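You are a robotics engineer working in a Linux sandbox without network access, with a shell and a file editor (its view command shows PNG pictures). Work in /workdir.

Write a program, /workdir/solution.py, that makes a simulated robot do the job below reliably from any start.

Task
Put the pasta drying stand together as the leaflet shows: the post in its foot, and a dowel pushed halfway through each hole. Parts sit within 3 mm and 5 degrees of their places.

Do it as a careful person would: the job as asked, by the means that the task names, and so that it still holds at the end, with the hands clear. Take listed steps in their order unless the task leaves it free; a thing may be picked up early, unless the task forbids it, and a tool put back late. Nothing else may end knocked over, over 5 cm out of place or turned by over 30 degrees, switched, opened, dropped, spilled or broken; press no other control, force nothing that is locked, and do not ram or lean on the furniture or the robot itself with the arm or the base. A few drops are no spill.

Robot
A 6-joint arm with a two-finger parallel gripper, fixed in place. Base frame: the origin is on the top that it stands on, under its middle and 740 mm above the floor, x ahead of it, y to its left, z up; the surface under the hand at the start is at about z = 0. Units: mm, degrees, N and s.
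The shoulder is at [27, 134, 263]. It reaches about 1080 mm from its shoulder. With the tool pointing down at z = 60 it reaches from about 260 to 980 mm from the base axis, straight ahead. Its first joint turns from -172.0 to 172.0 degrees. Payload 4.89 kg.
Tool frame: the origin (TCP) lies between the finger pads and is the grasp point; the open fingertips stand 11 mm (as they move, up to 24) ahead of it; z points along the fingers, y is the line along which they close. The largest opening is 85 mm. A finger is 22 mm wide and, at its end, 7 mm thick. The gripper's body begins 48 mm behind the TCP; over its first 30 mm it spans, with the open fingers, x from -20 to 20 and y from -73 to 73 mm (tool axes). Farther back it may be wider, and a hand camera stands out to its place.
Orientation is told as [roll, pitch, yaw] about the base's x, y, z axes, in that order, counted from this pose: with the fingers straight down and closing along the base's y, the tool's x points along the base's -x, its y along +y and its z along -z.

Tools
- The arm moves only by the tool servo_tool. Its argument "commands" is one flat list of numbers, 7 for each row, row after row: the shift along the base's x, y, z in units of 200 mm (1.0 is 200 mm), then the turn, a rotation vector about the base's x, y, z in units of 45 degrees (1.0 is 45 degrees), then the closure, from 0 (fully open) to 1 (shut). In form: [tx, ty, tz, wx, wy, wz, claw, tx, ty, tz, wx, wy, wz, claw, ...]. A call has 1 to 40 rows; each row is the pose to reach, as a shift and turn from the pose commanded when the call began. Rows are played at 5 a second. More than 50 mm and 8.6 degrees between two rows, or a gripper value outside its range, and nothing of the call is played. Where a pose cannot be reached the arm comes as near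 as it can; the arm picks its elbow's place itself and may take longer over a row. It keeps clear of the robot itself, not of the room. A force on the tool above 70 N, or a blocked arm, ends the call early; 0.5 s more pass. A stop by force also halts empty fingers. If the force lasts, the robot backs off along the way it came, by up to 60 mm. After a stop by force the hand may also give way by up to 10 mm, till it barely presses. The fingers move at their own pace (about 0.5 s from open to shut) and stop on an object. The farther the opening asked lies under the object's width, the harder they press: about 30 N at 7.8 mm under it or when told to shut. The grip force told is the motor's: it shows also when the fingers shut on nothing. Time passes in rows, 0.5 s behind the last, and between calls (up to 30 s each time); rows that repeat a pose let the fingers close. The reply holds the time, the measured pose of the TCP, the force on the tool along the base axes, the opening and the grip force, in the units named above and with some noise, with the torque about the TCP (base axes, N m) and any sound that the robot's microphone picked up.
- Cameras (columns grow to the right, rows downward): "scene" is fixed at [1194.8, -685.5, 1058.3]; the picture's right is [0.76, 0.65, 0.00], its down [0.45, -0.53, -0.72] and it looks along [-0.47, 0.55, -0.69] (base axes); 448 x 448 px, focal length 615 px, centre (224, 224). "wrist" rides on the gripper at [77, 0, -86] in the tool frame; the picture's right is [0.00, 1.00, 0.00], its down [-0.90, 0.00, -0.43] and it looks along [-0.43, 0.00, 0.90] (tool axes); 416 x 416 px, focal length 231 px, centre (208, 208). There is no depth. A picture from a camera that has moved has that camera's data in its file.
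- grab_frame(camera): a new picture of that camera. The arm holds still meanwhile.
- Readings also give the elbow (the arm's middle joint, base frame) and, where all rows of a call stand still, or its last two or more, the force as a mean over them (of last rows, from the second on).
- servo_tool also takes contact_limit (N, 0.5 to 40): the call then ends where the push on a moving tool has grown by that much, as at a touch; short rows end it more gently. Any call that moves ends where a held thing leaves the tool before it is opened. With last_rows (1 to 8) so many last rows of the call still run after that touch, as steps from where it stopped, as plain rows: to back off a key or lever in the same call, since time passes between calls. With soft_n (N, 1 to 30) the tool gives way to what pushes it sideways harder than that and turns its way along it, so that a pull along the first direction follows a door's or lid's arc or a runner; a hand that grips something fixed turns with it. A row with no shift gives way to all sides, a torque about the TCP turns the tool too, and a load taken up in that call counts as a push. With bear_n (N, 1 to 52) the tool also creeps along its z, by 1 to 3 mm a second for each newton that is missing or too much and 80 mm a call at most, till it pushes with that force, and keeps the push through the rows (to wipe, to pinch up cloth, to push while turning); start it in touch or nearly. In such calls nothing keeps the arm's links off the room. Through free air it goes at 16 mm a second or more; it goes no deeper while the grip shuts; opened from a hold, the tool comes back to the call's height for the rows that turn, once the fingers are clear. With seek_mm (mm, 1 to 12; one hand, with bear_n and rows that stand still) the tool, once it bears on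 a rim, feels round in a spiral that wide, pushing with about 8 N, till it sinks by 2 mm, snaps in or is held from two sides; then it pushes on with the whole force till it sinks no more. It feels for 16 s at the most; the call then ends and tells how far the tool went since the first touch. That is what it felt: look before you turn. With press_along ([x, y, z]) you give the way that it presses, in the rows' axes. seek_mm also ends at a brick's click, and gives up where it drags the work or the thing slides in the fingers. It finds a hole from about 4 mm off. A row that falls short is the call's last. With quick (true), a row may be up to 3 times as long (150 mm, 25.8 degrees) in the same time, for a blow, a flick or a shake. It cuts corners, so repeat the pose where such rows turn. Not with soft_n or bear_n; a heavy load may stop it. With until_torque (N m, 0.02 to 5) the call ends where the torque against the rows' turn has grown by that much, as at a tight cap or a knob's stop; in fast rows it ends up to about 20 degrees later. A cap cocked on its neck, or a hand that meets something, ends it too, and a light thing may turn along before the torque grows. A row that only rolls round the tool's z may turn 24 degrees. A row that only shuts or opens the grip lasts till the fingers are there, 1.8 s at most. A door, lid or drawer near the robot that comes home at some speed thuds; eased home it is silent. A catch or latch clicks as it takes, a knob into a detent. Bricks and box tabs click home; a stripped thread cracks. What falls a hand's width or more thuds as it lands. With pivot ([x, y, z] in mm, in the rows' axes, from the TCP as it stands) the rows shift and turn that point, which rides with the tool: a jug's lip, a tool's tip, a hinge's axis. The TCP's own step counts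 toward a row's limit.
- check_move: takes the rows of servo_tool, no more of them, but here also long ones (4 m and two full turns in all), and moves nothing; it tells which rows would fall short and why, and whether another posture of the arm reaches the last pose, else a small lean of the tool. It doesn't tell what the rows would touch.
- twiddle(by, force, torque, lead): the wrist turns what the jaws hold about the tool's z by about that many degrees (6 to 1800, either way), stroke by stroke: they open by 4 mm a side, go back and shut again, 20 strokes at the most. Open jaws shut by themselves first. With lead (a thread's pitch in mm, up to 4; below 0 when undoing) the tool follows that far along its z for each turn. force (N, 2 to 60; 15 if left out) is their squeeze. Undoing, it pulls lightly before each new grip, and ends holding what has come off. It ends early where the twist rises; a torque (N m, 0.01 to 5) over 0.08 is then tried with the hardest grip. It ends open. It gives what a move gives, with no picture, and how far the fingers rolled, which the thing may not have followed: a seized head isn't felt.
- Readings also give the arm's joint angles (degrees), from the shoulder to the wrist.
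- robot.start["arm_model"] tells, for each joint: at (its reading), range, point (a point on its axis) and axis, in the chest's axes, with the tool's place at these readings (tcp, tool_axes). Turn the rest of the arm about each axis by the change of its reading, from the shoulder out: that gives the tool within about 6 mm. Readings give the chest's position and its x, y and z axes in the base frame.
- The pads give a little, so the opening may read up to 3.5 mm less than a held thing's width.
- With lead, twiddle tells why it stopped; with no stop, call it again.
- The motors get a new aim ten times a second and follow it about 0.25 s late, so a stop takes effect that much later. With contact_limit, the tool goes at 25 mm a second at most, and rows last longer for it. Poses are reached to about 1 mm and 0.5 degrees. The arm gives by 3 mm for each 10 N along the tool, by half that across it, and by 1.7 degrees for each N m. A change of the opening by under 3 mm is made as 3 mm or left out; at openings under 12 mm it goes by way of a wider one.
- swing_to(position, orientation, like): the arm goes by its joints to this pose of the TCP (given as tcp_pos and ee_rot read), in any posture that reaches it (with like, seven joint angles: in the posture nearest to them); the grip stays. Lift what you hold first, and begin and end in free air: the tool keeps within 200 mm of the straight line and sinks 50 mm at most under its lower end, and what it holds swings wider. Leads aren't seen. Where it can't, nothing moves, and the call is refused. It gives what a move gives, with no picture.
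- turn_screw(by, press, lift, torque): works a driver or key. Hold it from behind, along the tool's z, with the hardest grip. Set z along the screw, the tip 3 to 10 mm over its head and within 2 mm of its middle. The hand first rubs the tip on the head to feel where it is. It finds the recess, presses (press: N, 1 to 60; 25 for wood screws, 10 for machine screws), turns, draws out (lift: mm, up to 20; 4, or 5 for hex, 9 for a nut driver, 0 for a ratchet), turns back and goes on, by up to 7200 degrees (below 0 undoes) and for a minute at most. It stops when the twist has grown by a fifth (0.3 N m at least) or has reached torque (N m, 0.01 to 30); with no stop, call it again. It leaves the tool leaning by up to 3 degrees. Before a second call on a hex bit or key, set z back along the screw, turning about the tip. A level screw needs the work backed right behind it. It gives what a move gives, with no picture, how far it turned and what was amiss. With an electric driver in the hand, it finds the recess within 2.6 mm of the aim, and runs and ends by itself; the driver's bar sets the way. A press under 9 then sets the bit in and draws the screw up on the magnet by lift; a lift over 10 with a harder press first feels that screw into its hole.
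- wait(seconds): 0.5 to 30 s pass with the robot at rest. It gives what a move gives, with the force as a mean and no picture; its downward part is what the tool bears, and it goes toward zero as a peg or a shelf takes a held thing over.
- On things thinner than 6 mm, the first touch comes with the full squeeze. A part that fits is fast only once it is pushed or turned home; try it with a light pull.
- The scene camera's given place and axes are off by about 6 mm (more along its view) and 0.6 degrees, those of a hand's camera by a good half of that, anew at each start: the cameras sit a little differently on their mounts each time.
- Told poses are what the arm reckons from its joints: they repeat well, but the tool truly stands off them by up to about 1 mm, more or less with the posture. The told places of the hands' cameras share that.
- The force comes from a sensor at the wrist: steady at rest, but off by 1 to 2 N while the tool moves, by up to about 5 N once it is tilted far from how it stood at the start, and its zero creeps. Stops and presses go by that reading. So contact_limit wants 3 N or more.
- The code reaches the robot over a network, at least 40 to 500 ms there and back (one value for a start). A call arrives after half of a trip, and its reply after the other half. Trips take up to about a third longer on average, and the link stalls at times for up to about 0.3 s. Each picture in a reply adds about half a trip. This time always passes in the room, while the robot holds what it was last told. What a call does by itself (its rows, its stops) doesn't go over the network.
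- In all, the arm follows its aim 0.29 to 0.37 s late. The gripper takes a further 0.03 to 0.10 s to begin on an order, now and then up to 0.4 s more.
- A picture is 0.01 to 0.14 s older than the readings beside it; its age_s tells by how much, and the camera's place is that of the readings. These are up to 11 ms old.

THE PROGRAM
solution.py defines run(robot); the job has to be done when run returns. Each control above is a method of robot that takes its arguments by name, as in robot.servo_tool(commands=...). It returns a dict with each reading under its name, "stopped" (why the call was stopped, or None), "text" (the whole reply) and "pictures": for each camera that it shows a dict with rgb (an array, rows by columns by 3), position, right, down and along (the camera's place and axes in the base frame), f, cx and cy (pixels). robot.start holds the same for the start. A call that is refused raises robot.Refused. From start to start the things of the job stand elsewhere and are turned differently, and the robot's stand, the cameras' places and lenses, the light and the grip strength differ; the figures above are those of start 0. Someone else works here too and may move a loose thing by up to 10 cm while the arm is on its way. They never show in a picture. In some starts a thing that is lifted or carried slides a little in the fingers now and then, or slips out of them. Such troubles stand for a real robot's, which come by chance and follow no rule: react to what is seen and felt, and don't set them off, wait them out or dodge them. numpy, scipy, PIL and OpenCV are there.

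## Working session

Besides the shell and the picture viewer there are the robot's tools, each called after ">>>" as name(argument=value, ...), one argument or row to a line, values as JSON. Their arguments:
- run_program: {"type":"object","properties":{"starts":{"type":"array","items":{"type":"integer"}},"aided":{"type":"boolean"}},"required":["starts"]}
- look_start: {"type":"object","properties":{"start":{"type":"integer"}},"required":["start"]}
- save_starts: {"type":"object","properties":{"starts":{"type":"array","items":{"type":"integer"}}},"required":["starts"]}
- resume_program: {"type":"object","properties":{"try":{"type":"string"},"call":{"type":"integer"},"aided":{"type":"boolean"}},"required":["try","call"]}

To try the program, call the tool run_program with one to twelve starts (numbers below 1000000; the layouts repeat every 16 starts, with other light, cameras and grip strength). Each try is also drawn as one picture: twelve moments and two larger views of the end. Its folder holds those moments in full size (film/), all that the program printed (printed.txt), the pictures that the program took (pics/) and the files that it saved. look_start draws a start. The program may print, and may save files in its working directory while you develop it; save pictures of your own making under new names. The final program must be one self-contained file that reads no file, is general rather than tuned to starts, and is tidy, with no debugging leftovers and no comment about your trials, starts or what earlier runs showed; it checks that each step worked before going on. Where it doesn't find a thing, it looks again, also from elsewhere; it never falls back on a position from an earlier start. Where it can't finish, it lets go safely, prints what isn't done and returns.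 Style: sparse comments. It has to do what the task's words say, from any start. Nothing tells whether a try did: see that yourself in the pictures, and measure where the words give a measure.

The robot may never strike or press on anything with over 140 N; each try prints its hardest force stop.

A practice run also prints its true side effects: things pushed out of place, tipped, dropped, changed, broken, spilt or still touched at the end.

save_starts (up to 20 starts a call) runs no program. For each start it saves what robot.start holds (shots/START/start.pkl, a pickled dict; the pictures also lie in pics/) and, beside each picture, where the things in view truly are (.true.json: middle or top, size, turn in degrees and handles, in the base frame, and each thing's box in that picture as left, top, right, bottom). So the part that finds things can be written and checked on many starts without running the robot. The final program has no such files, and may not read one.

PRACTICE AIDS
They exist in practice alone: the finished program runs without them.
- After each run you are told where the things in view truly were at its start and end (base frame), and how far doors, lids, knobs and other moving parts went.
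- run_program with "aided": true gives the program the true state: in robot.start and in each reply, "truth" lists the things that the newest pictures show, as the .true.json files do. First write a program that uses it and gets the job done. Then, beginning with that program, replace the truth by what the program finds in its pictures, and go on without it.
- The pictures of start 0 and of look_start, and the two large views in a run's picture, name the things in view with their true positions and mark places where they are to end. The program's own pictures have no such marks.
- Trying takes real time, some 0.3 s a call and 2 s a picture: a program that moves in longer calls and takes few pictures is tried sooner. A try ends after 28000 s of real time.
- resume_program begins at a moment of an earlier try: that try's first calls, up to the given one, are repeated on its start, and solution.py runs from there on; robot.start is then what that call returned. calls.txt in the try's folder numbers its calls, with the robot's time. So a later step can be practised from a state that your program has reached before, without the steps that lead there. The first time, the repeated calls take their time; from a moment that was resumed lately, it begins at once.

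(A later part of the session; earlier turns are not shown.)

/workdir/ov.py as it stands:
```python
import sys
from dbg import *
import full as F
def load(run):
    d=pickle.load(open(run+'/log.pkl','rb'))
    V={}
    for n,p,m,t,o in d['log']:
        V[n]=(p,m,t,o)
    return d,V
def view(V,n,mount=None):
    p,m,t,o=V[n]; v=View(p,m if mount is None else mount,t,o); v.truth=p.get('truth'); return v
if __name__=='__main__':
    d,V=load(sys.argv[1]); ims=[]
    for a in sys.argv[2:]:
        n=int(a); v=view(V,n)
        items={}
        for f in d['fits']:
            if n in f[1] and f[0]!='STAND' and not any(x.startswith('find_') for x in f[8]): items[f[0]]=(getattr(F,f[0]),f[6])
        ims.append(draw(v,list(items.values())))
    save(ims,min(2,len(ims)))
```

```bash
cd /workdir && cat src/p1_kin.py src/p2_room.py src/p3_view.py
```

```text
class Kinematics:
    """The arm in its elbow-up posture."""

    def __init__(self, start):
        model = start["arm_model"]
        at, point, axis = (np.array(model[key], float) for key in ("at", "point", "axis"))
        limits = np.delete(np.array(model["range"], float), 2, 0)
        self.low, self.high = limits[:, 0] + 2, limits[:, 1] - 2
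        self.low[[1, 2, 4]], self.high[[0, 2, 4]] = (-32, 14, 20), (122, 156, 160)
        self.base = point[0] + [0, 0, start["chest position"][2]]
        local = (point - point[0]) @ turn(at[0] * Z)
        self.side_upper, self.side_fore, self.side_wrist = local[1, 1], local[3, 1], local[6, 1]
        self.upper = np.linalg.norm((local[3] - local[1])[::2])
        self.fore = np.linalg.norm((local[4] - local[3])[::2])
        self.wrist = abs((point[6] - point[5]) @ axis[5])
        self.hand = abs((np.array(model["tcp"]) - point[5]) @ axis[6])

    def forward(self, q):
        """Tool poses and the arm's key points for an array of joint angles."""
        q = np.radians(np.atleast_2d(q))
        out = heading(np.degrees(q[:, 0]))
        side = np.cross(Z, out)
        pitch = q[:, 1] + q[:, 2] - q[:, 3]

        def leaning(angle):
            return out * np.sin(angle)[:, None] + Z * np.cos(angle)[:, None]

        elbow = self.base + self.upper * leaning(q[:, 1])
        forearm_end = elbow + self.fore * leaning(q[:, 1] + q[:, 2])
        centre = forearm_end + self.wrist * leaning(pitch + np.pi / 2) + self.side_wrist * side
        inner = Rotation.from_euler("YXZ", np.column_stack([pitch, np.pi / 2 - q[:, 4], -q[:, 5]]))
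        T = np.tile(np.eye(4), (len(q), 1, 1))
        T[:, :3, :3] = (Rotation.from_rotvec(q[:, :1] * Z) * inner).as_matrix() @ DOWN
        T[:, :3, 3] = centre + self.hand * T[:, :3, 2]
        return T, dict(side=side, shoulder=self.base + self.side_upper * side, elbow=elbow + self.side_upper * side,
                       fore=elbow + self.side_fore * side, wrist1=forearm_end + self.side_fore * side,
                       wrist2=forearm_end + self.side_wrist * side, wrist3=centre)

    def solve(self, T):
        """Joint angles for an array of tool poses; rows of NaN where one is out of reach."""
        T = np.reshape(T, (-1, 4, 4))
        w = T[:, :3, 3] - self.hand * T[:, :3, 2] - self.base
        with np.errstate(invalid="ignore"):
            reach = np.sqrt(w[:, 0] ** 2 + w[:, 1] ** 2 - self.side_wrist ** 2)
            q1 = np.arctan2(w[:, 1], w[:, 0]) - np.arctan2(self.side_wrist, np.nan_to_num(reach))
            inner = Rotation.from_rotvec(-q1[:, None] * Z).as_matrix() @ T[:, :3, :3] @ DOWN
            pitch = np.arctan2(inner[:, 0, 2], inner[:, 2, 2])
            q5 = np.pi / 2 + np.arcsin(np.clip(inner[:, 1, 2], -1, 1))
            q6 = -np.arctan2(inner[:, 1, 0], inner[:, 1, 1])
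            r, z = reach - self.wrist * np.cos(pitch), w[:, 2] + self.wrist * np.sin(pitch)
            q3 = np.arccos((r * r + z * z - self.upper ** 2 - self.fore ** 2) / (2 * self.upper * self.fore))
            q2 = np.arctan2(r, z) - np.arctan2(self.fore * np.sin(q3), self.upper + self.fore * np.cos(q3))
            q = np.degrees(np.column_stack([wrap(q1, 2 * np.pi), q2, q3, q2 + q3 - pitch, q5, q6]))
            q[~(np.all((q >= self.low) & (q <= self.high), 1) & (reach > 110))] = np.nan
        return q


def rod_distance(points, a, b):
    along = b - a
    share = np.clip(np.sum((points - a) * along, -1) / np.sum(along * along, -1), 0, 1)
    return np.linalg.norm(points - a - share[..., None] * along, axis=-1)


def box_distance(points, low, high):
    gap = np.maximum(np.subtract(low, points), points - high)
    return np.linalg.norm(np.maximum(gap, 0), axis=-1) + np.minimum(gap.max(-1), 0)


def rod_ends(T, half):
    return place(T, [-half * Z, half * Z])


def rod_spheres(T, half, radius):
    """Spheres along a rod that lies on the z axis of T."""
    points = np.linspace(*rod_ends(T, half), 11)
    return np.column_stack([points, np.full(len(points), radius)])


class Room:
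    """What the arm must keep clear of, and ways round it."""

    CLUTTER, TALL = 36.0, 290.0
    BODY = np.array([(0, 0, -60, 26), (0, 0, -100, 42), (0, 0, -135, 44), (0, 0, -170, 44), (0, 0, -205, 46),
                     (0, 0, -242, 55), (0, 0, -268, 46), (80, 0, -97, 25), (55, 0, -110, 16),
                     (-47, 10, -91, 21), (-47, -10, -91, 21)], float)
    # How far the first joint may turn towards the stand's mast, by the second joint's angle.
    TURN_LIMIT = ((-5, 2, 22, 30, 40, 45, 50, 54), (-105.5, -108, -107.5, -109.5, -114.5, -119.5, -129, -140))

    def __init__(self, kin):
        self.kin = kin
        self.leaflet = None
        self.wall = None
        self.rods = []
        self.ceiling = self.TALL
        self.random = np.random.default_rng(0)

    def fixed_distances(self, points, mast=True):
        """Distances to the robot's stand, the leaflet, the wall and what is stored along the wall."""
        gaps = [box_distance(points, *PLATE), rod_distance(points, *MAST) - (34 if mast else 14)]
        if self.leaflet is not None:
            x, y, z = np.moveaxis(place(inverse(self.leaflet), points), -1, 0)
            sides = np.stack([np.abs(x) - 210, np.maximum(0.508 * z - 0.861 * y, y - 195), z - 265], -1)
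            gaps.append(np.linalg.norm(np.maximum(sides, 0), axis=-1) + np.minimum(sides.max(-1), 0))
        if self.wall is not None:
            depth = place(inverse(self.wall), points)[..., 1]
            gaps += [-depth, np.maximum(-depth - 100, points[..., 2] - 180)]
        return np.array(gaps)

    def link_spheres(self, key):
        """Middles and radii of spheres that cover the arm's links, with the joint housings at their ends."""
        cap = key["wrist2"] + 20 * unit(key["wrist2"] - key["wrist3"])
        links = [(key["shoulder"], key["elbow"], 52, 52, 7), (key["wrist1"], key["wrist2"], 50, 50, 3),
                 (cap, key["wrist3"], 46, 46, 4)]
        links += [(key["fore"] + s * key["side"], key["wrist1"] + s * key["side"], 66, 49, 11) for s in (20, -20)]
        return (np.concatenate([np.linspace(a, b, n, axis=1) for a, b, _, _, n in links], 1)[:, 1:],
                np.concatenate([np.linspace(*link[2:]) for link in links])[1:])

    def gaps(self, q, opening, held=None, working=False):
        """The gap to each obstacle, for each row of joint angles. At work the fingers and their load may touch the parts."""
        q = np.atleast_2d(q)
        valid = ~np.isnan(q).any(1)
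        T, key = self.kin.forward(np.nan_to_num(q))
        half = opening / 2
        tips = np.array([(0, s * y, z, r) for s in (1, -1) for y, z, r in
                         ((half + 3, 10, 14), (half + 8, -12, 15), (half / 2 + 28, -38, 20), (46, -62, 22))])
        spheres = np.vstack([self.BODY, tips] + ([] if held is None else [held]))
        points = np.einsum("nij,sj->nsi", T[:, :3, :3], spheres[:, :3]) + T[:, None, :3, 3]
        gaps = list(self.fixed_distances(points) - spheres[:, 3])
        base = np.broadcast_to(self.kin.base, key["elbow"].shape)
        for a, b, radius in ((base - 170 * Z, base + 20 * Z, 72), (base, key["shoulder"], 72),
                             (key["shoulder"], key["elbow"], 55), (key["fore"], key["wrist1"], 30),
                             (key["wrist1"] - 20 * key["side"], key["wrist1"], 52)):
            gaps.append(rod_distance(points, a[:, None], b[:, None]) - radius - spheres[:, 3] + 10)
        if working:
            spheres, points = self.BODY, points[:, :len(self.BODY)]
        links, widths = self.link_spheres(key)
        gaps += list(self.fixed_distances(links, mast=False) - widths)
        points = np.concatenate([points, links], 1)
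        radii = np.concatenate([spheres[:, 3] - (15 if working else 0), widths])
        far = np.linalg.norm(points[..., :2] - self.kin.base[:2], axis=-1) > 230
        gaps.append(points[..., 2] - np.where(far, self.ceiling, self.CLUTTER) - radii)
        gaps += [rod_distance(points, a, b) - radius - radii for a, b, radius in self.rods]
        if self.leaflet is not None:
            tip = base + 160 * unit(key["shoulder"] - base)
            gaps.append(12 + 10 * (rod_distance(place(self.leaflet, LEAFLET_TOP), base[:, None], tip[:, None]) - 62))
        gaps.append(12 + 10 * (q[:, :1] - np.interp(q[:, 1:2], *self.TURN_LIMIT)))
        return np.where(valid[:, None], np.column_stack([gap.min(1) for gap in gaps]), -1000.0)

    def clearance(self, q, opening, held=None, working=False):
        return self.gaps(q, opening, held, working).min(1)

    def work_cost(self, corners, opening, held=None):
        """Grows as straight moves through these tool poses come near things; infinite where they cannot be made."""
        q = self.kin.solve([corners[0]] + [T for a, b in zip(corners, corners[1:]) for T in line(a, b)])
        if not np.abs(np.diff(q, axis=0)).max() < 30:
            return np.inf
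        gap = self.clearance(q, opening, held, working=True).min()
        return max(0, 30 - gap) if gap > 12 else np.inf

    def effort(self, a, b):
        return np.linalg.norm((b - a) * (12, 10, 7, 4, 4, 2.5), axis=-1)

    def sweep(self, corners):
        legs = [np.linspace(a, b, int(self.effort(a, b) / 22) + 2)[1:] for a, b in zip(corners, corners[1:])]
        return np.vstack([corners[0]] + legs)

    def route(self, start, goal, opening, held=None):
        """A short free way between two sets of joint angles, or None. It draws away from what is near its ends."""
        if np.isnan(goal).any():
            return None
        ends = list(zip((start, goal), self.gaps([start, goal], opening, held)))

        def free(corners, margin):
            q = self.sweep(corners)
            wanted = np.min([gaps - 3 + 0.12 * self.effort(q, end)[:, None] for end, gaps in ends], 0)
            return bool(np.all(self.gaps(q, opening, held) >= np.minimum(margin, wanted)))

        def near(q, margin):
            T = self.kin.forward(q)[0][0]
            shifts = [(0, 0, h) for h in (40, 90, 160, 240, 320)]
            shifts += list(self.random.uniform((-220, -220, 0), (220, 220, 340), (40, 3)))
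            shifts += list(self.random.uniform((-110, -110, -20), (110, 110, 70), (30, 3)))
            options = self.kin.solve([shifted(T, shift) for shift in shifts])
            return [q] + list(options[self.clearance(options, opening, held) > min(margin, 25)])

        for margin in (45, 25, 14):
            if free([start, goal], margin):
                return self.sweep([start, goal])
            outs = [q for q in near(start, margin) if free([start, q], margin)]
            ins = [q for q in near(goal, margin) if free([q, goal], margin)]
            ways = [[start, a, b, goal] for a in outs for b in ins]
            ways.sort(key=lambda way: sum(map(self.effort, way, way[1:])))
            ways = ways[:100] + ways[100::max(1, len(ways) // 200)]
            for _ in range(200 if ways else 0):
                way = ways[self.random.integers(len(ways))]
                middle = (way[1] + way[2]) / 2 + self.random.normal(0, (15, 15, 20, 25, 15, 30))
                ways.append(way[:2] + [np.clip(middle, self.kin.low, self.kin.high)] + way[2:])
            for way in ways:
                if free(way, margin):
                    return self.sweep(way)
        return None


def tool_pose(reply):
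    return pose(reply["tcp_pos"], Rotation.from_euler("xyz", reply["ee_rot"], degrees=True).as_matrix() @ DOWN)


def camera_pose(picture):
    u, _, vt = np.linalg.svd(np.column_stack([picture["right"], picture["down"], picture["along"]]))
    return pose(picture["position"], u @ vt)


def nudge(x):
    """The pose change of six numbers: a shift and a rotation vector in degrees."""
    return pose(x[:3], turn(x[3:]))


def box_corners(xs, ys, zs):
    return np.array(list(itertools.product(xs, ys, zs)), float)


def fingertip(opening):
    """How far the fingertips stand ahead of the TCP."""
    return np.sqrt(57.1 ** 2 - (opening / 2 - 4.9) ** 2) - 34


def gripper_shapes(opening):
    """Convex pieces of the gripper, in the tool frame."""
    half, joint = opening / 2, fingertip(opening) - 45
    pad = box_corners((-11, 11), (half + 0.3, half + 8), (joint + 6, joint + 45))
    heel = box_corners((-14, 14), (half + 5, half + 30), (joint - 14, joint - 2))
    finger = [pad, np.vstack([heel, box_corners((-8, 8), (half + 7, half + 13), (joint + 28,))]),
              np.vstack([box_corners((-19.5, 19.5), (half + 3.5, half + 15), (joint - 6, joint + 3)),
                         box_corners((-19.5, 19.5), (8, 20), (-77,))]),
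              np.vstack([heel, box_corners((-14, 14), (20, 66), (-72,))])]
    body = np.vstack([box_corners((-18, 18), (-18, 18), (-55,)), box_corners((-36, 36), (-36, 36), (-80,))])
    return finger + [shape * (1, -1, 1) for shape in finger] + [body]


class View:
    """A picture with its camera. A view from the hand also holds the tool pose and hides the robot."""

    def __init__(self, picture, mount, tool=None, opening=None):
        self.rgb = picture["rgb"].astype(np.float32)
        self.log = np.log(self.rgb + 10)
        self.f, self.centre = picture["f"], np.array([picture["cx"], picture["cy"]]) - 0.5
        self.tool, self.opening = tool, opening
        self.set_mount(mount)
        self.table = table_colour(self.log[::3, ::3][self.clear[::3, ::3] > 0])

    def set_mount(self, mount, margin=0):
        self.camera = mount if self.tool is None else self.tool @ mount
        self.eye = self.camera[:3, 3]
        self.clear = np.pad(np.ones(np.subtract(self.rgb.shape[:2], 4), np.uint8), 2)
        if self.tool is not None:
            self.hide([place(self.tool, shape) for shape in gripper_shapes(self.opening)], margin)

    def hide(self, shapes, margin=0):
        for shape in shapes:
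            shape = shape[(shape - self.eye) @ self.camera[:3, 2] > 1]
            if len(shape):
                hull = cv2.convexHull(np.clip(self.pixels(shape), -5000, 5000).round().astype(np.int32))
                cv2.fillConvexPoly(self.clear, hull, 0)
                cv2.polylines(self.clear, [hull], True, 0, 2 * margin + 1)

    def without(self, shapes, margin):
        view = copy.copy(self)
        view.clear = self.clear.copy()
        view.hide(shapes, margin)
        return view

    def pixels(self, points, camera=None):
        camera = self.camera if camera is None else camera
        local = (points - camera[:3, 3]) @ camera[:3, :3]
        return local[..., :2] / np.maximum(local[..., 2:], 1.0) * self.f + self.centre

    def point_at(self, pixel, height):
        ray = self.camera[:3, :3] @ np.append((pixel - self.centre) / self.f, 1)
        return self.eye + ray * (height - self.eye[2]) / ray[2]

    def sample(self, image, uv):
        """The image's values at these pixels, and whether each is in plain sight."""
        flat = np.clip(uv, -9, 9000).astype(np.float32).reshape(-1, 2)
        grid = np.resize(flat, (-(-len(flat) // 1000), 1000, 2))
        values = cv2.remap(image, grid, None, cv2.INTER_LINEAR, borderMode=cv2.BORDER_REPLICATE)
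        seen = cv2.remap(self.clear, grid, None, cv2.INTER_NEAREST)
        values = values.reshape((-1,) + image.shape[2:])[:len(flat)]
        return values.reshape(uv.shape[:-1] + image.shape[2:]), seen.ravel()[:len(flat)].reshape(uv.shape[:-1]) > 0


class TopView:
    """Views redrawn as one map of a level; colours are logarithms, counted from the table's."""

    def __init__(self, views, middle, half, pitch, height):
        self.pitch, self.n = pitch, int(half / pitch)
        steps = np.arange(-self.n, self.n + 1) * pitch
        offsets = np.stack(np.broadcast_arrays(steps[None, :], steps[:, None], 0.0), -1)
        self.points = offsets + (middle[0], middle[1], height)
        layers = []
        for view in views:
            log, seen = view.sample(view.log, view.pixels(self.points))
            layers.append(np.where(seen[..., None], log - view.table, 9))
        layers = np.sort(layers, 0)
        count = np.sum(layers < 9, 0, keepdims=True)
        self.seen = (count[0, ..., 0] > 0) & (np.linalg.norm(offsets, axis=-1) < half)
        median = sum(np.take_along_axis(layers, i, 0)[0] for i in (count // 2, (count - 1) // 2)) / 2
        self.colour = np.where(self.seen[..., None], median, 0).astype(np.float32)

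    def peaks(self, score, apart, count):
        score = score.copy()
        for _ in range(count):
            row, column = np.unravel_index(np.argmax(score), score.shape)
            yield float(score[row, column]), row, column
            cv2.circle(score, (int(column), int(row)), int(apart / self.pitch), -9.0, -1)

    def bars(self, channels, respond, length, cap, apart=20, count=1, angles=np.arange(0, 180, 2.0)):
        """The best (score, middle, yaw) of straight things. respond gets a function that reads the channels
        at a distance to the left of the thing; its answer should be high along it and low past its ends."""
        size, turn_point = (2 * self.n + 1,) * 2, (float(self.n),) * 2
        image = np.dstack([channels, self.seen]).astype(np.float32)
        best, yaws = np.full(size, -9.0, np.float32), np.zeros(size)
        inner, outer = (int(span / self.pitch / 2) * 2 + 1 for span in (length, length + 2 * cap))
        for angle in angles:
            matrix = cv2.getRotationMatrix2D(turn_point, float(angle), 1.0)
            level, seen = cv2.warpAffine(image, matrix, size), [True]

            def beside(distance):
                rows = np.roll(level, -int(round(distance / self.pitch)), 0)
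                seen[0] = seen[0] & (rows[..., -1] > 0.99)
                return rows[..., :-1]

            response = respond(beside)
            response = np.where(seen[0], response, 0.25).astype(np.float32)
            within, whole = (cv2.boxFilter(response, -1, (n, 1), normalize=False) for n in (inner, outer))
            score = within / inner - 0.4 * (whole - within) / (outer - inner)
            score = cv2.warpAffine(score, matrix, size, flags=cv2.INTER_LINEAR | cv2.WARP_INVERSE_MAP)
            yaws[score > best] = angle
            best = np.maximum(best, score)
        return [(score, self.points[row, column], yaws[row, column])
                for score, row, column in self.peaks(best, apart, count)]


def table_colour(log):
    """The table is the brighter part of what is strongly orange."""
    warmth = log[:, 0] - log[:, 2]
    orange = log[(warmth > 0.5) & (log[:, 1] - log[:, 2] > 0.55 * warmth)]
    if len(orange) < 20:
        return np.log(np.float32([210, 160, 95]))
    return np.median(orange[orange[:, 1] >= np.median(orange[:, 1])], 0)
```

```bash
cd /workdir && cat src/p4_find.py src/p5_fit.py; cat dev.py summ.py
```

```text
def ramp(values, low, high):
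    return np.clip((values - low) / (high - low), 0, 1)


def paleness(colour):
    return colour @ np.float32([0, 0.4, 0.6])


def redness(colour):
    return colour @ np.float32([1, -1.7, 0.7])


def lying(middle, yaw):
    """The pose of a level rod."""
    return pose(middle, turn(yaw * Z) @ turn(90 * Y))


def spot_foot(views, middle, half):
    """(score, middle) of the likeliest pale discs."""
    top = TopView(views, middle, half, 3.0, FOOT_TOP)
    pale = cv2.GaussianBlur(paleness(top.colour), (0, 0), 1)
    pale = cv2.morphologyEx(pale, cv2.MORPH_OPEN, cv2.getStructuringElement(cv2.MORPH_ELLIPSE, (11, 11)))
    score = np.zeros(pale.shape, np.float32)
    for way in heading(np.arange(0, 360, 12.0)):
        (core, a), (inner, b), (outer, c) = (
            [np.roll(image, np.round(-way[1::-1] * radius / top.pitch).astype(int), (0, 1)) for image in (pale, top.seen)]
            for radius in (45, FOOT_R - 8, FOOT_R + 8))
        score += np.where(a & b & c, np.clip((np.minimum(inner, core + 0.1) - outer) / 0.2, -1, 1), 0.2) / 30
    return [(value, top.points[row, column] * (1, 1, 0))
            for value, row, column in top.peaks(cv2.GaussianBlur(score, (0, 0), 1.2), 25, 3)]


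def spot_socket(views, middle):
    """The foot's pose, turned like the dark square in its middle."""
    angles = np.arange(0, 360, 5.0)
    rings = middle + FOOT_TOP * Z + np.multiply.outer([10.5, 11.5, 12.5, 13.5], heading(angles))
    pale = sum(paleness(view.sample(view.log, view.pixels(rings))[0]).sum(0) for view in views)
    return level_pose(middle, np.degrees(np.angle(pale @ np.exp(4j * np.radians(angles)))) / 4)


def spot_dowels(views, middle, half, height=REST_Z):
    """Poses of thin pale bars over the table, the likeliest first."""
    top = TopView(views, middle, half, 2.5, height)
    channels = np.dstack([paleness(top.colour), top.colour @ np.float32([1, 0, -1])])

    def respond(beside):
        core, left, right = beside(0), beside(12.5), beside(-12.5)
        wood = ramp(np.maximum(np.maximum(left, right), beside(22))[..., 1], -0.35, -0.15)
        return wood * ramp(core[..., 0] - np.maximum(left, right)[..., 0], 0.0, 0.22) * ramp(core[..., 0], -0.25, 0.0)

    found = []
    for score, at, yaw in top.bars(channels, respond, 2 * DOWEL_HALF, 25, 30, 16):
        if score > 0.55 and all(rod_distance(at, *rod_ends(T, DOWEL_HALF)) > 18 for T in found):
            found.append(lying(at, yaw))
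    return found


def post_colour(top):
    colour = cv2.GaussianBlur(top.colour, (0, 0), 1)
    return ramp(redness(colour), 0.11, 0.19) * ramp(-colour[..., 1], 0.0, 0.2)


def spot_upright(views, middle, half):
    """Likely places on the table over which the post stands."""
    tops = [TopView([view], middle, half, 4.0, z) for view in views for z in (40, 90, 140, 190, 235, 275)]
    votes = cv2.GaussianBlur(sum(map(post_colour, tops)), (0, 0), 1.5)
    peaks = tops[0].peaks(votes - cv2.GaussianBlur(votes, (0, 0), 8), 20, 3)
    return [tops[0].points[row, column] * (1, 1, 0) for _, row, column in peaks]


def spot_post(views, middle, half):
    """Likely poses of the post, lying or standing, either way round."""
    def respond(beside):
        return np.minimum(beside(8), beside(-8))[..., 0] - np.maximum(beside(36), beside(-36))[..., 0]

    top = TopView(views, middle, half, 4.0, POST_R)
    bars = top.bars(post_colour(top), respond, 2 * POST_HALF - 10, 30, 40, 2, np.arange(0, 180, 3.0))
    return ([lying(at, yaw + flip) for _, at, yaw in bars for flip in (0, 180)]
            + [pose(at + (POST_HALF - POST_R) * Z) for at in spot_upright(views, middle, half)])


def spot_holes(views, T, filled=()):
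    """(score, pose): the post turned about its axis so that empty holes fall on dark spots, and dowels on pale bars."""
    def dark_spot(view, hole):
        spots = place(hole, [(16, 0, z) for z in (0, -11, 11)])
        log, seen = view.sample(view.log, view.pixels(spots))
        facing = unit(view.eye - spots[0]) @ hole[:3, 0]
        return seen.all() * ramp(facing, 0.3, 0.6) * np.clip(log[1:, 0].min() - log[0, 0], -0.5, 0.5)

    def pale_bar(view, hole):
        spots = place(hole, box_corners(np.arange(40, 125, 6), (0, -9, 9), (0,))).reshape(-1, 3, 3)
        log, seen = view.sample(view.log, view.pixels(spots))
        return 2 * np.mean(seen.all(1) * ramp(paleness(log[:, 0]) - paleness(log[:, 1:]).max(1), 0, 0.15))

    def score(roll):
        return sum((pale_bar if k in filled else dark_spot)(view, T @ level_pose((0, 0, 0), roll + side) @ hole_pose(k))
                   for view, k, side in itertools.product(views, range(len(HOLES)), (0, 180)))

    best = max(np.arange(-90, 90, 3.0), key=score)
    return score(best), T @ level_pose((0, 0, 0), best)


def shows_hole(view, hole):
    """Whether the post's wood is seen on both sides of a hole, and something much darker in it unless the hand hides that."""
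    flanks = np.array([box_corners((-13.5,), (side * 9, side * 11), np.arange(-16, 9, 2)) for side in (1, -1)])
    outer, seen = view.sample(view.log, view.pixels(place(hole, flanks)))
    wood = seen & (redness(outer - view.table) > 0.08)
    if np.any(wood.sum(1) <= 0.5 * seen.sum(1)):
        return False
    ring = 4.2 * np.roll(heading(np.arange(0, 360, 20.0)), 1, 1) - 14.6 * X
    inner, seen = view.sample(view.log, view.pixels(place(hole, ring)))
    return seen.mean() < 0.8 or np.mean(inner[:, 0] < np.median(outer[wood, 0]) - 0.25) > 0.35


def spot_grey(views, middle, half):
    """Points on the grey holders and whatever else is not of wood."""
    top = TopView(views, middle, half, 3.0, 20.0)
    return top.points[top.seen & (cv2.medianBlur(top.colour @ np.float32([1, 0, -1]), 3) < -0.42)]


def spot_leaflet(views, middle, half):
    """Likely poses of the leaflet: the middle of its lower edge, with the card on the side of y."""
    top = TopView(views, middle, half, 5.0, 0.0)
    channels = np.dstack([top.colour @ np.float32([-1, 0, 1]), top.colour[..., 2]])

    def respond(beside):
        card, table = np.minimum(beside(10), beside(20)), np.minimum(beside(-10), beside(-20))
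        return ramp(np.minimum(*np.moveaxis(card - table, -1, 0)), 0.05, 0.35) * ramp(card[..., 0], 0.1, 0.3)

    return [level_pose(at, yaw) for _, at, yaw in top.bars(channels, respond, 420, 60, 60, 5, np.arange(0, 360, 3.0))]


def spot_wall(views, middle, leaflet):
    """The wall behind the leaflet, found by the table's front edge, as a pose with y into it."""
    top = TopView(views, middle, 800, 5.0, 0.0)
    floor = cv2.GaussianBlur(redness(top.colour) - 0.3 * top.colour[..., 1], (0, 0), 1)
    inner = cv2.erode(top.seen.astype(np.uint8), np.ones((7, 7), np.uint8)) > 0
    slope, offsets = np.stack(np.gradient(floor)[::-1], -1)[inner], (top.points - middle)[inner]
    edges = []
    for yaw in azimuth(leaflet[:3, 0]) + np.arange(-35, 36):
        out = heading(yaw - 90)
        steps = np.bincount(np.clip(offsets @ out / 5, 0, 99).astype(int), np.clip(slope @ out[:2], -0.025, 0.025), 100)
        steps = np.convolve(steps[20:99], [1, 1, 1], "same")
        edges.append((steps.max(), 5 * np.argmax(steps) + 102.5, yaw))
    _, distance, yaw = max(edges)
    return level_pose(middle + heading(yaw + 90) * (TABLE_DEPTH - distance), yaw)
def lathe(*profile):
    """Points of a turned shape round the z axis, from (height, radius) pairs."""
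    return np.vstack([heading(np.arange(0, 360, 7.5)) * radius + height * Z for height, radius in profile])


def hole_pose(k):
    """A hole's frame in the post's: origin on the post's axis, x along the hole."""
    return level_pose(HOLES[k][0] * Z, HOLES[k][1])


class Model:
    """A part as convex solids, whose joint outline is seen, and rims (points, facing) of holes and faces on it."""

    def __init__(self, contrast, solids, rims=(), facing=0.55, ends_count=True):
        self.contrast, self.solids, self.rims, self.facing, self.ends_count = contrast, solids, rims, facing, ends_count

    def outline(self, view, T):
        """Points of the part's edges in its own frame, and their normals in the picture, away from the wood."""
        eye = place(inverse(T), view.eye)
        rims = [rim for rim, facing in self.rims if unit(eye - rim.mean(0)) @ facing > self.facing]
        hulls, points, normals = [], [], []
        for i, shape in enumerate(self.solids + rims):
            solid = i < len(self.solids)
            uv = np.clip(view.pixels(place(T, shape)), -5000, 5000)
            order = cv2.convexHull(uv.astype(np.float32), returnPoints=False)[:, 0]
            hulls.append(uv[order].astype(np.float32))
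            ring = np.append(order, order[0])
            sides = np.diff(uv[ring], axis=0)
            lengths = np.append(0, np.cumsum(np.linalg.norm(sides, axis=1) + 1e-6))
            at = np.linspace(0, lengths[-1], int(np.clip(lengths[-1] / (3 if solid else 2), 12, 400)), endpoint=False)
            normal = unit(sides[np.searchsorted(lengths, at, "right") - 1][:, ::-1] * (1, -1) + 1e-9)
            points.append(np.column_stack([np.interp(at, lengths, column) for column in shape[ring].T]))
            normals.append(normal if solid else -normal)
        for i, j in itertools.permutations(range(len(self.solids)), 2):
            bare = [cv2.pointPolygonTest(hulls[j], tuple(uv), True) < 0 for uv in view.pixels(place(T, points[i]))]
            points[i], normals[i] = points[i][bare], normals[i][bare]
        return np.vstack(points), np.vstack(normals)

    def edges(self, view, T, reach):
        """Outline points in plain sight, the edge found near each, its normal and whether it is a clear one."""
        points, normals = self.outline(view, T)
        uv = view.pixels(place(T, points))
        steps = np.arange(-reach - 1.5, reach + 1.51, 0.5)
        across = uv[:, None] + normals[:, None] * steps[:, None]
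        along = normals[:, None, ::-1] * (0.7, -0.7)
        profile, seen = view.sample(view.rgb, np.stack([across - along, across, across + along]))
        keep = seen.all((0, 2))
        profile = profile.mean(0)[keep]
        strength, steps = self.contrast(view, profile[:, :-4], profile[:, 4:]), steps[2:-2]
        best = np.argmax((strength * np.exp(-0.25 * (steps / reach) ** 2))[:, 1:-1], 1) + 1
        before, peak, after = (strength[np.arange(len(best)), best + i] for i in (-1, 0, 1))
        offset = steps[best] + 0.25 * np.clip((before - after) / np.minimum(before - 2 * peak + after, -1e-6), -2, 2)
        return points[keep], uv[keep] + normals[keep] * offset[:, None], normals[keep], peak > 1


def paler(view, inside, outside):
    weights = np.float32([0.1, 0.35, 0.55])
    return (inside - outside) @ weights / (4 + 0.03 * np.mean(inside @ weights if inside.size else 0))


def unlike(view, inside, outside):
    return np.linalg.norm(inside - outside, axis=-1) / 14


def off_a_dowel(view, inside, outside):
    return np.maximum(paler(view, inside, outside), 0.6 * unlike(view, inside, outside))


def off_the_post(view, inside, outside):
    """A change of colour with the post's dark red on its inner side."""
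    own, other = (ramp(redness(np.log(rgb + 10) - view.table), 0.08, 0.19) for rgb in (inside, outside))
    return unlike(view, inside, outside) * (0.15 + 0.85 * own) * (1.2 - 0.5 * other)


def square(half, height):
    return box_corners((-half, half), (-half, half), (height,))


def bore_rims():
    rim = lathe((14.6, 5.4))
    return [(place(T, rim), T[:3, 2]) for k in range(len(HOLES)) for side in (90, -90)
            for T in [hole_pose(k) @ pose(rotation=turn(side * Y))]]


POST_TRUNK = lathe((SHOULDER, POST_R), (117.5, POST_R), (122, 7))
POST_KNOB = lathe((122, 7.3), (KNOB, 12.6), (POST_HALF, 7))
POST_TENON = np.vstack([square(TENON, SHOULDER), square(TENON, 2 - POST_HALF), square(TENON - 2, -POST_HALF)])
BARE_POST = Model(off_the_post, [POST_TRUNK, POST_KNOB, POST_TENON])
POST = Model(off_the_post, BARE_POST.solids, bore_rims())
HELD_POST = Model(off_the_post, POST.solids, POST.rims, 0.4, ends_count=False)
SEATED_POST = Model(off_the_post, [POST_TRUNK, POST_KNOB], POST.rims)
DISC = Model(paler, [lathe((FOOT_TOP - 1.5, FOOT_R))])
FOOT = Model(paler, DISC.solids, [(square(SOCKET + 0.5, FOOT_TOP - 1), Z)])
DOWEL_SHAPE = lathe((-DOWEL_HALF, 3.5), (1.5 - DOWEL_HALF, DOWEL_R), (DOWEL_HALF - 1.5, DOWEL_R), (DOWEL_HALF, 3.5))
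DOWEL = Model(off_a_dowel, [DOWEL_SHAPE])
DOWEL_SIDES = Model(off_a_dowel, [DOWEL_SHAPE], ends_count=False)
HELD_DOWEL = Model(unlike, [DOWEL_SHAPE], [(lathe((-DOWEL_HALF, 3.5)), -Z)], 0.2)
LEAFLET = Model(paler, [np.vstack([LEAFLET_TOP, LEAFLET_TOP * X])])


def misfits(view, T, found, camera=None):
    points, uv, normals, _ = found
    return np.sum((view.pixels(place(T, points), camera) - uv) * normals, 1)


def soften(errors, reach):
    """Errors in pixels, with the large ones shrunk."""
    scale = 0.25 * reach
    return np.sign(errors) * np.sqrt(np.log1p((errors / scale) ** 2)) * scale


def at_ends(view, T, found):
    """For each point of an outline: 1 or -1 if it lies across the part's z axis, at that end, or else 0."""
    points, _, normals, _ = found
    along = unit(view.pixels(place(T, points + Z)) - view.pixels(place(T, points)) + 1e-9)
    return (np.abs(np.sum(along * normals, 1)) > 0.7) * np.sign(points[:, 2])


def fit(model, views, T, frame, spread, reaches=(5, 3, 2)):
    """Moves pose T onto the edges in the views. spread: how far it may be off along and about the axes of frame.
    Returns the pose and the share of the visible outline that lies on an edge, less if the part's ends do not."""
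    spread, local = np.append(spread, 0.2), inverse(frame) @ T
    x = np.zeros(7)

    def moved(x):
        return frame @ nudge(x[:6] * spread[:6]) @ local

    for reach in reaches:
        found = [model.edges(view, moved(x), reach) for view in views]

        def errors(x):
            return np.concatenate([misfits(view, moved(x), f) + x[6] * spread[6] for view, f in zip(views, found)])

        good = np.concatenate([f[3] for f in found])
        if good.sum() < 10:
            return T, 0.0
        ends = np.concatenate([at_ends(view, moved(x), f) for view, f in zip(views, found)]) * model.ends_count
        _, group, counts = np.unique(ends, return_inverse=True, return_counts=True)
        weight = np.clip(0.1 * len(ends) / counts, 1, 12)[group][good]

        def softened(x):
            return np.append(soften(errors(x)[good], reach) * np.sqrt(weight), 0.7 * x)

        x = least_squares(softened, x, diff_step=1e-3, max_nfev=12).x
    hit, ends = good & (np.abs(errors(x)) < 1), ends != 0
    return moved(x), float(min(hit.mean(), 0.2 + hit[ends].sum() / max(ends.sum(), 1) if model.ends_count else 1))


def fit_any(model, views, guesses, frame, spread, reaches, enough=0.8):
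    """The best fit from these first guesses, or the first that is good enough."""
    best = (None, -1.0)
    for T in guesses:
        best = max(best, fit(model, views, T, frame, spread, reaches), key=lambda pair: pair[1])
        if best[1] > enough:
            break
    return best


def fit_resting(model, views, T, reaches, roll=0.0):
    """Fits a thing that lies or stands on something level."""
    if T[2, 2] > 0.9:
        return fit(model, views, T, T, (10, 10, 0.1, 0.02, 0.02, roll + 0.02), reaches)
    return fit(model, views, T, level_pose(T[:3, 3], azimuth(T[:3, 2])), (15, 10, 0.1, roll + 0.02, 0.02, 3), reaches)


def find_post(views, middle, half):
    """The loose post's pose, or None."""
    found = []
    for T in spot_post(views, middle, half):
        T, share = fit_resting(BARE_POST, views, T, (10, 5, 3))
        darkness, T = spot_holes(views, T)
        found.append((share + darkness / (8 * len(views)), T))
    T, share = fit_resting(POST, views, max(found, key=lambda pair: pair[0])[1], (4, 3, 2), roll=5)
    return T if share > 0.45 else None


def find_leaflet(views, middle):
    found = [fit(LEAFLET, views, T, T, (40, 15, 0.1, 0.1, 0.1, 4), (14, 7, 4, 2)) for T in spot_leaflet(views, middle, 800)]
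    T, share = max(found, key=lambda pair: pair[1])
    return T if share > 0.55 else None


def find_ends(views, T, span):
    """How far along its axis a dowel lies off pose T, and the share of its visible ends that show there."""
    shifts = np.arange(-span, span, 0.25)
    scores, visible = [], []
    for view, end in itertools.product(views, (DOWEL_HALF, -DOWEL_HALF)):
        eye, out = place(inverse(T), view.eye), np.sign(end) * Z
        near = unit(eye * (1, 1, 0))
        rim, side = end * Z + 3.3 * near * np.sign(1 - eye[2] / end), np.cross(Z, near)
        spots = rim + np.array([1.8 * out, -1.8 * out, -7 * out, 8 * side - 7 * out, -8 * side - 7 * out])
        points = spots[:, None] + shifts[:, None] * Z + np.multiply.outer([-1.5, 0, 1.5], side)[:, None, None]
        rgb, seen = view.sample(view.rgb, view.pixels(place(T, points)))
        outside, inside, body, left, right = rgb.mean(0)
        strength = np.minimum(off_a_dowel(view, inside, outside) - 0.5 * unlike(view, body, inside),
                              off_a_dowel(view, body, left) + off_a_dowel(view, body, right))
        visible.append(seen.all((0, 1)))
        scores.append(np.where(visible[-1], np.log1p(np.maximum(strength, 0)), 0.5))
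    best = np.argmax(np.sum(np.sqrt(scores), 0) - 0.2 * np.abs(shifts) / span)
    return shifts[best], np.sum(np.array(scores)[:, best] > 0.6) / max(2, np.array(visible)[:, best].sum())


def find_dowels(view, middle, half):
    """Poses of the dowels in a view, each taken to lie level on a rest or on the table."""
    found = []
    for T in spot_dowels([view], middle, half):
        fits = []
        for height, bonus in ((REST_Z, 0.2), (DOWEL_R, 0)):
            guess = pose(view.point_at(view.pixels(T[:3, 3]), height), T[:3, :3])
            guess = fit_resting(DOWEL, [view], guess, (6, 3))[0]
            shift, ends = find_ends([view], guess, 80)
            guess, share = fit_resting(DOWEL, [view], guess @ pose(shift * Z), (2, 2))
            fits.append((share + ends + bonus, share, guess))
        score, share, T = max(fits, key=lambda entry: entry[0])
        if score > 1.3 and share > 0.62 and all(np.linalg.norm((T - other)[:3, 3]) > 12 for other in found):
            found.append(T)
    return found


def fit_mount(views, mount, middle):
    """The hand camera's true place on the tool and the foot's pose, from several views of the foot."""
    spread = np.array([6, 6, 6, 1, 1, 1, 20, 20, 0.5, 0.1, 0.1, 10, 0.3])
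    x, foot = np.zeros(13), pose(middle)

    def poses(x):
        return mount @ nudge(x[:6] * spread[:6]), foot @ nudge(x[6:12] * spread[6:12])

    for reach in (12, 8, 5, 3, 2, 2):
        model = FOOT if reach < 5 else DISC
        for view in views:
            view.set_mount(poses(x)[0])
        if reach == 3:
            foot = spot_socket(views, poses(x)[1][:3, 3] * (1, 1, 0))
            x[6:12] = 0
        found = [model.edges(view, poses(x)[1], reach) for view in views]
        good = np.concatenate([f[3] for f in found])

        def errors(x):
            camera, T = poses(x)
            return np.concatenate([misfits(v, T, f, v.tool @ camera) for v, f in zip(views, found)]) + x[12] * spread[12]

        def softened(x):
            return np.append(soften(errors(x)[good], reach), 1.5 * x)

        x = least_squares(softened, x, diff_step=1e-3, max_nfev=15).x
    return (*poses(x), float(np.mean(good & (np.abs(errors(x)) < 1))))


import sys,time,pickle,functools,inspect; sys.path.insert(0,'/workdir')
import full as F
from full import *
import dbg
np.set_printoptions(precision=1,suppress=True,linewidth=220)
OUT=open('out.txt','w'); S=dict(n=0,depth=0,truth=None,t0=time.time(),log=[],fits=[])
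def log(*a): print('  '*S['depth']+' '.join(str(x) for x in a),file=OUT,flush=True)
NAMES={id(getattr(F,n)):n for n in 'HELD_POST DOWEL_SIDES POST BARE_POST SEATED_POST DISC FOOT DOWEL HELD_DOWEL LEAFLET'.split()}
TN=dict(HELD_POST='drilled post',DOWEL_SIDES='dowel',STAND='drilled post',POST='drilled post',BARE_POST='drilled post',SEATED_POST='drilled post',DISC='round foot',FOOT='round foot',DOWEL='dowel',HELD_DOWEL='dowel',LEAFLET='leaflet')
def hook(robot):
    for name in ('servo_tool','grab_frame','wait'):
        def w(f=getattr(robot,name),name=name,**k):
            r=f(**k); S['n']+=1
            if name=='grab_frame':
                S['truth']=r.get('truth'); r['pictures'][k['camera']]['n']=S['n']; r['pictures'][k['camera']]['truth']=r.get('truth')
            elif r['stopped'] or 'out of reach' in r['text'] or 'sound' in r['text'] or 'hear' in r['text']: log('#%d'%S['n'],'STOP',r['stopped'],[l for l in r['text'].split('\n') if l.split(':')[0] not in('time_s','ee_rot','ft_torque','grasp_force','elbow','chest position','chest axes',"joints allow a turn about the tool's z of")])
            elif S.get('verbose') and name=='servo_tool': log('#%d'%S['n'],np.array(r['tcp_pos']),'F',np.array(r.get('mean force',r['ft_force'])),'w',r['grip_width'],'T',r['ft_torque'])
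            return r
        setattr(robot,name,w)
    vi=View.__init__
    def init(self,picture,mount,tool=None,opening=None):
        vi(self,picture,mount,tool,opening); self.n=picture.get('n',0); self.truth=picture.get('truth'); S['log'].append((self.n,picture,mount,tool,opening))
    View.__init__=init
    f0=F.fit
    def fit(model,views,T,frame,spread,reaches=(5,3,2)):
        R,s=f0(model,views,T,frame,spread,reaches); n=NAMES.get(id(model),'STAND')
        st=[f.function for f in inspect.stack(0)[1:4]]
        S['fits'].append((n,[v.n for v in views],T,frame,spread,reaches,R,s,st))
        if not any(x.startswith('find_') for x in st): log('fit',n,[v.n for v in views],'share %.2f'%s,'moved',(inverse(frame)@R@inverse(T)@frame)[:3,3],turn_between(T,R)@frame[:3,:3],cmp(n,R,views[-1].truth))
        return R,s
    F.fit=fit
    def cmp(n,R,truth):
        c=[t for t in truth or [] if t['name']==TN[n]]
        if not c or R is None: return ''
        p=place(R,{'LEAFLET':(0,96,133),'DISC':(0,0,14),'FOOT':(0,0,14)}.get(n,(0,0,0)))
        t=min(c,key=lambda t:np.linalg.norm(p-t['centre']))
        return 'ERR %s yaw %.1f/%.1f true %s tilt %.1f true %s'%(p-t['centre'],azimuth(R[:3,0]),azimuth(R[:3,2]),t['yaw'],np.degrees(np.arccos(np.clip(R[2,2],-1,1))),t['tilt'])
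    for fn,n in (('find_post','POST'),('find_leaflet','LEAFLET'),('find_dowels','DOWEL')):
        def w(views,*a,f=getattr(F,fn),fn=fn,n=n):
            r=f(views,*a); vs=views if isinstance(views,list) else [views]
            tr=[t for v in vs for t in v.truth or []]
            log(fn,[v.n for v in vs],'none' if r is None else ' | '.join(str(x[:3,3])+cmp(n,x,tr)[:24] for x in (r if isinstance(r,list) else [r]))); return r
        setattr(F,fn,w)
    for name,f in list(vars(Job).items()):
        if inspect.isfunction(f) and name not in('__init__','note_obstacles','hole_frame','aim_pose','locate_foot','fit_disc','seat_for','tilt','pick_options','hardest_first','stand_shapes','post_grasps','plan_insertion','persist','do','look_down','plan_nudge'):
            def w(self,*a,f=f,name=name,**k):
                log('>',name,[x for x in a if isinstance(x,(int,float,tuple))],'#%d'%S['n'],'%.0fs'%(time.time()-S['t0'])); S['depth']+=1
                v=S.get('verbose'); S['verbose']=v or name in('push','lower_post','take','make_room','grip_in_place','centre_dowel')
                try:
                    r=f(self,*a,**k)
                    if name=='plan_dowel' and r: log('=',(r[0]@r[1])[:3,3],r[3:],'draw',(r[2][1]-r[2][0])[:3,3])
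                    if name=='plan_post': log('=',place(inverse(self.post),r[0][:3,3]),'z',r[0][:3,2]@self.post[:3,:3],r[0][:3,2],'aside',r[1] is not None)
                    if name in('measure_dowel','push','lower_post','calibrate'): log('=',r if name in('push','lower_post') else {k:round(float(x),1) for k,x in self.filled.items()})
                    return r
                except Trouble as e: log('!!',e); raise
                finally: S['depth']-=1; S['verbose']=v
            setattr(Job,name,w)
class Abort(Exception): pass
def run(robot,budget=9):
    hook(robot)
    lg=Job.let_go; S['lg']=0
    def let_go(self):
        S['lg']+=1
        if S['lg']>budget: raise Abort()
        lg(self)
    Job.let_go=let_go
    try: F.run(robot)
    except Abort: print('ABORTED')
    except Exception:
        import traceback; traceback.print_exc(file=OUT); print('CRASH',traceback.format_exc()[-300:])
    finally:
        pickle.dump(dict(log=S['log'],fits=S['fits']),open('log.pkl','wb')); print('real time %.0f s, cpu %.0f s'%(time.time()-S['t0'],time.process_time()))
import sys,pickle,glob,numpy as np
for run in sorted(sum([glob.glob('/workdir/runs/%s*'%a) for a in sys.argv[1:]],[])):
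    try: d=pickle.load(open(run+'/log.pkl','rb'))
    except Exception: print(run,'no log'); continue
    first={}; last={}; foot=None; s=''; dw={}
    for n,p,m,t,o in d['log']:
        tr=p.get('truth') or []
        for x in tr:
            if x['name'] not in('dowel','dowel rest'): first.setdefault(x['name'],x); last[x['name']]=x
        f=[x for x in tr if x['name']=='round foot']
        if f: foot=np.array(f[0]['centre'][:2],float)
        for x in tr:
            if x['name']=='dowel' and x['centre'][2]>100 and foot is not None and np.linalg.norm(x['centre'][:2]-foot)<125: dw[int(round((x['centre'][2]-128)/24))]=np.linalg.norm(x['centre'][:2]-foot)
    mv={k:round(float(np.linalg.norm(np.subtract(first[k]['centre'],last[k]['centre'])))) for k in first if k!='drilled post'}
    L=open(run+'/out.txt').read().split('\n')
    print(run[14:],'moved',{k:v for k,v in mv.items() if v>2},'dowels',' '.join('%.1f'%dw[k] for k in sorted(dw)),'post',last.get('drilled post',{}).get('tilt'),
      {k:sum('> '+k in l for l in L) for k in('lower_post','wriggle','aim','shift_dowel','centre_dowel','straighten','let_go')})
```

```bash
cd /workdir && cat t_lf2.py; cat ed.py; ls runs | tail -40; cat stub.py
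```

```text
from ov import *
import glob
M=Model(paler,LEAFLET.solids,ends_count=False)
for run in sorted(sum([glob.glob('/workdir/runs/%s*'%a) for a in sys.argv[1:]],[])):
    try: d,V=load(run)
    except Exception: continue
    sets=[]
    for f in d['fits']:
        if f[0]=='LEAFLET' and f[1] not in sets: sets.append(f[1])
    for ns in sets:
        vs=[view(V,n) for n in ns]
        if len(ns)>2:
            mid=spot_foot(vs,vs[2].point_at(vs[2].centre,0),700)[0][1]
            mount,_,_=fit_mount(vs,V[ns[0]][1],mid)
        else: mount=V[ns[0]][1]
        for v in vs: v.set_mount(mount,14)
        tr=[x for n in sorted(V) if n>=ns[0] for x in V[n][0].get('truth') or [] if x['name']=='leaflet']
        if not tr: continue
        out=[]
        for f in d['fits']:
            if f[0]=='LEAFLET' and f[1]==ns:
                T,s=fit(M,vs,f[2],f[3],f[4],f[5]); e=np.linalg.norm(place(T,(0,96,133))-tr[0]['centre'])
                out.append((s,e,f[7]))
        print(run[14:],len(ns),' '.join('%.2f(%.2f)/%d'%(s,o,e) for s,e,o in sorted(out)[::-1]))
def edit(p,*pairs):
    p='/workdir/'+p; s=open(p).read()
    for a,b in pairs:
        assert s.count(a)==1,(p,a,s.count(a))
        s=s.replace(a,b)
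    open(p,'w').write(s)
016_start47
016_start48
016_start49
016_start50
016_start51
017_start50
018_start50
019_start50
020_start48
021_start48
022_start48
023_start58
023_start65
023_start66
024_start65
025_start71
025_start73
025_start78
025_start82
026_start0
027_start80
027_start87
027_start90
027_start98
028_start80
028_start87
028_start90
028_start98
029_start103
029_start106
029_start110
029_start114
030_start119
030_start120
030_start122
030_start130
031_start120
031_start129
031_start131
031_start132
import sys; sys.path.insert(0,'/workdir')
from dev import run
```

```bash
cd /workdir && time python t_lf2.py 025 027 029 030 031 2>&1 | cut -c1-130
```

```text
025_start71 2 0.99(0.99)/2 0.24(0.24)/629 0.20(0.20)/534 0.18(0.18)/353 0.09(0.09)/249
025_start71 6 0.72(0.72)/2 0.27(0.27)/668 0.25(0.25)/359 0.25(0.24)/596 0.23(0.23)/513
025_start73 2 0.35(0.35)/800 0.34(0.34)/570 0.09(0.09)/905 0.00(0.00)/431 0.00(0.00)/383
025_start73 6 0.83(0.83)/2 0.55(0.55)/61 0.53(0.53)/60 0.34(0.32)/151 0.29(0.24)/143
025_start78 2 0.61(0.61)/8 0.56(0.56)/68 0.49(0.49)/354 0.38(0.38)/375 0.30(0.30)/407
025_start78 6 0.78(0.78)/6 0.49(0.50)/61 0.32(0.33)/613 0.23(0.24)/164 0.22(0.22)/135
025_start78 2 0.50(0.49)/9 0.45(0.41)/162 0.35(0.35)/58 0.34(0.34)/66 0.27(0.27)/130
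025_start78 2 0.57(0.48)/8 0.35(0.35)/183 0.30(0.30)/68 0.28(0.28)/58 0.16(0.16)/153
025_start78 6 0.88(0.88)/2 0.55(0.55)/66 0.50(0.49)/74 0.32(0.32)/152 0.23(0.25)/131
025_start82 2 0.52(0.52)/732 0.38(0.34)/736 0.29(0.29)/747 0.20(0.20)/343 0.20(0.20)/454
025_start82 6 0.85(0.85)/0 0.52(0.52)/60 0.48(0.48)/68 0.35(0.35)/134 0.25(0.25)/80
027_start80 2 0.97(0.97)/12 0.71(0.71)/471 0.66(0.66)/30 0.62(0.62)/376 0.38(0.38)/116
027_start80 6 0.87(0.87)/3 0.74(0.74)/113 0.47(0.49)/529 0.42(0.38)/593 0.38(0.38)/404
027_start87 2 1.00(1.00)/8 0.14(0.14)/517 0.13(0.13)/440 0.08(0.08)/464 0.00(0.00)/56
027_start87 6 0.79(0.79)/3 0.56(0.57)/59 0.51(0.48)/590 0.51(0.50)/496 0.49(0.48)/81
027_start90 2 0.78(0.78)/6 0.55(0.55)/11 0.48(0.48)/59 0.25(0.22)/282 0.15(0.15)/336
027_start90 6 0.80(0.79)/9 0.60(0.61)/59 0.25(0.25)/452 0.24(0.24)/113 0.15(0.15)/142
027_start90 6 0.90(0.90)/3 0.61(0.61)/65 0.46(0.46)/127 0.34(0.31)/441 0.14(0.13)/148
027_start90 6 0.85(0.84)/1 0.58(0.51)/144 0.50(0.52)/122 0.34(0.34)/234 0.30(0.32)/193
027_start98 2 0.48(0.40)/151 0.46(0.46)/47 0.45(0.38)/133 0.25(0.25)/801 0.20(0.20)/787
027_start98 6 0.82(0.82)/2 0.52(0.20)/459 0.50(0.50)/63 0.35(0.30)/257 0.23(0.23)/796
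029_start103 2 0.56(0.56)/749 0.40(0.20)/813 0.38(0.20)/415 0.29(0.29)/936 0.16(0.16)/885
029_start103 6 0.83(0.83)/3 0.63(0.63)/60 0.47(0.43)/515 0.46(0.47)/482 0.41(0.40)/595
029_start106 2 0.88(0.88)/5 0.40(0.40)/13 0.25(0.25)/515 0.13(0.13)/313 0.12(0.12)/281
029_start106 6 0.89(0.88)/4 0.60(0.61)/66 0.44(0.20)/529 0.26(0.26)/104 0.22(0.23)/448
029_start106 6 0.79(0.79)/7 0.53(0.53)/93 0.39(0.39)/140 0.29(0.29)/439 0.27(0.26)/111
029_start106 6 0.90(0.90)/2 0.59(0.59)/103 0.47(0.47)/70 0.45(0.45)/116 0.35(0.34)/463
029_start110 2 0.65(0.65)/4 0.62(0.62)/70 0.38(0.38)/385 0.38(0.38)/398 0.32(0.32)/531
029_start110 6 0.70(0.70)/4 0.42(0.41)/63 0.39(0.39)/542 0.35(0.34)/480 0.17(0.17)/150
029_start110 6 0.96(0.96)/2 0.58(0.58)/78 0.52(0.52)/68 0.40(0.33)/158 0.31(0.23)/132
029_start114 2 0.53(0.53)/62 0.50(0.50)/758 0.46(0.46)/146 0.36(0.35)/125 0.26(0.26)/783
029_start114 6 0.81(0.81)/0 0.49(0.48)/64 0.46(0.47)/64 0.37(0.37)/152 0.26(0.27)/790
030_start119 2 0.86(0.20)/339 0.57(0.20)/415 0.39(0.39)/628 0.19(0.19)/766 0.17(0.17)/796
030_start119 6 0.82(0.82)/2 0.59(0.59)/60 0.49(0.20)/525 0.44(0.20)/480 0.39(0.20)/597
030_start120 2 0.23(0.20)/268 0.23(0.20)/399 0.18(0.17)/107 0.11(0.11)/180 0.11(0.11)/219
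030_start120 6 0.76(0.76)/3 0.32(0.31)/261 0.30(0.30)/200 0.24(0.24)/178 0.13(0.13)/148
030_start122 2 0.76(0.76)/2 0.64(0.64)/68 0.59(0.20)/327 0.37(0.20)/509 0.28(0.28)/96
030_start122 6 0.93(0.93)/3 0.65(0.65)/66 0.38(0.20)/511 0.37(0.20)/448 0.28(0.25)/102
030_start122 6 0.96(0.96)/1 0.44(0.45)/132 0.40(0.40)/117 0.32(0.20)/447 0.18(0.17)/156
030_start130 2 0.65(0.20)/1198 0.63(0.20)/829 0.35(0.20)/778 0.00(0.00)/1076 0.00(0.00)/1022
030_start130 6 0.83(0.84)/1 0.51(0.51)/58 0.50(0.20)/69 0.28(0.28)/131 0.18(0.19)/104
031_start120 2 0.24(0.20)/207 0.22(0.20)/268 0.22(0.20)/267 0.17(0.17)/796 0.12(0.12)/189
031_start120 6 0.75(0.75)/2 0.63(0.63)/108 0.33(0.32)/193 0.30(0.28)/251 0.17(0.18)/207
031_start129 2 0.63(0.61)/163 0.25(0.25)/529 0.20(0.20)/278 0.14(0.14)/440 0.12(0.12)/479
031_start129 6 0.73(0.73)/3 0.50(0.50)/59 0.21(0.20)/544 0.20(0.20)/394 0.19(0.19)/461
031_start131 2 0.50(0.50)/593 0.42(0.42)/679 0.41(0.41)/704 0.29(0.29)/514 0.00(0.00)/464
031_start131 6 0.89(0.45)/2 0.49(0.50)/60 0.48(0.49)/61 0.45(0.20)/467 0.42(0.20)/430
031_start131 2 0.74(0.20)/6 0.56(0.20)/63 0.48(0.20)/131 0.16(0.15)/304 0.07(0.10)/253
031_start131 6 0.92(0.20)/3 0.57(0.20)/108 0.52(0.20)/62 0.50(0.20)/61 0.45(0.20)/534
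031_start131 2 0.75(0.20)/7 0.56(0.20)/63 0.53(0.20)/130 0.14(0.14)/307 0.12(0.12)/253
031_start131 6 0.88(0.88)/4 0.61(0.61)/59 0.59(0.59)/108 0.43(0.37)/286 0.25(0.25)/205
031_start132 2 0.53(0.54)/152 0.33(0.20)/50 0.25(0.20)/793 0.24(0.20)/804 0.20(0.20)/791
031_start132 6 0.89(0.89)/2 0.54(0.54)/62 0.24(0.25)/135 0.21(0.20)/802 0.14(0.14)/109
real	0m36.454s
user	0m33.186s
sys	0m0.990s
```

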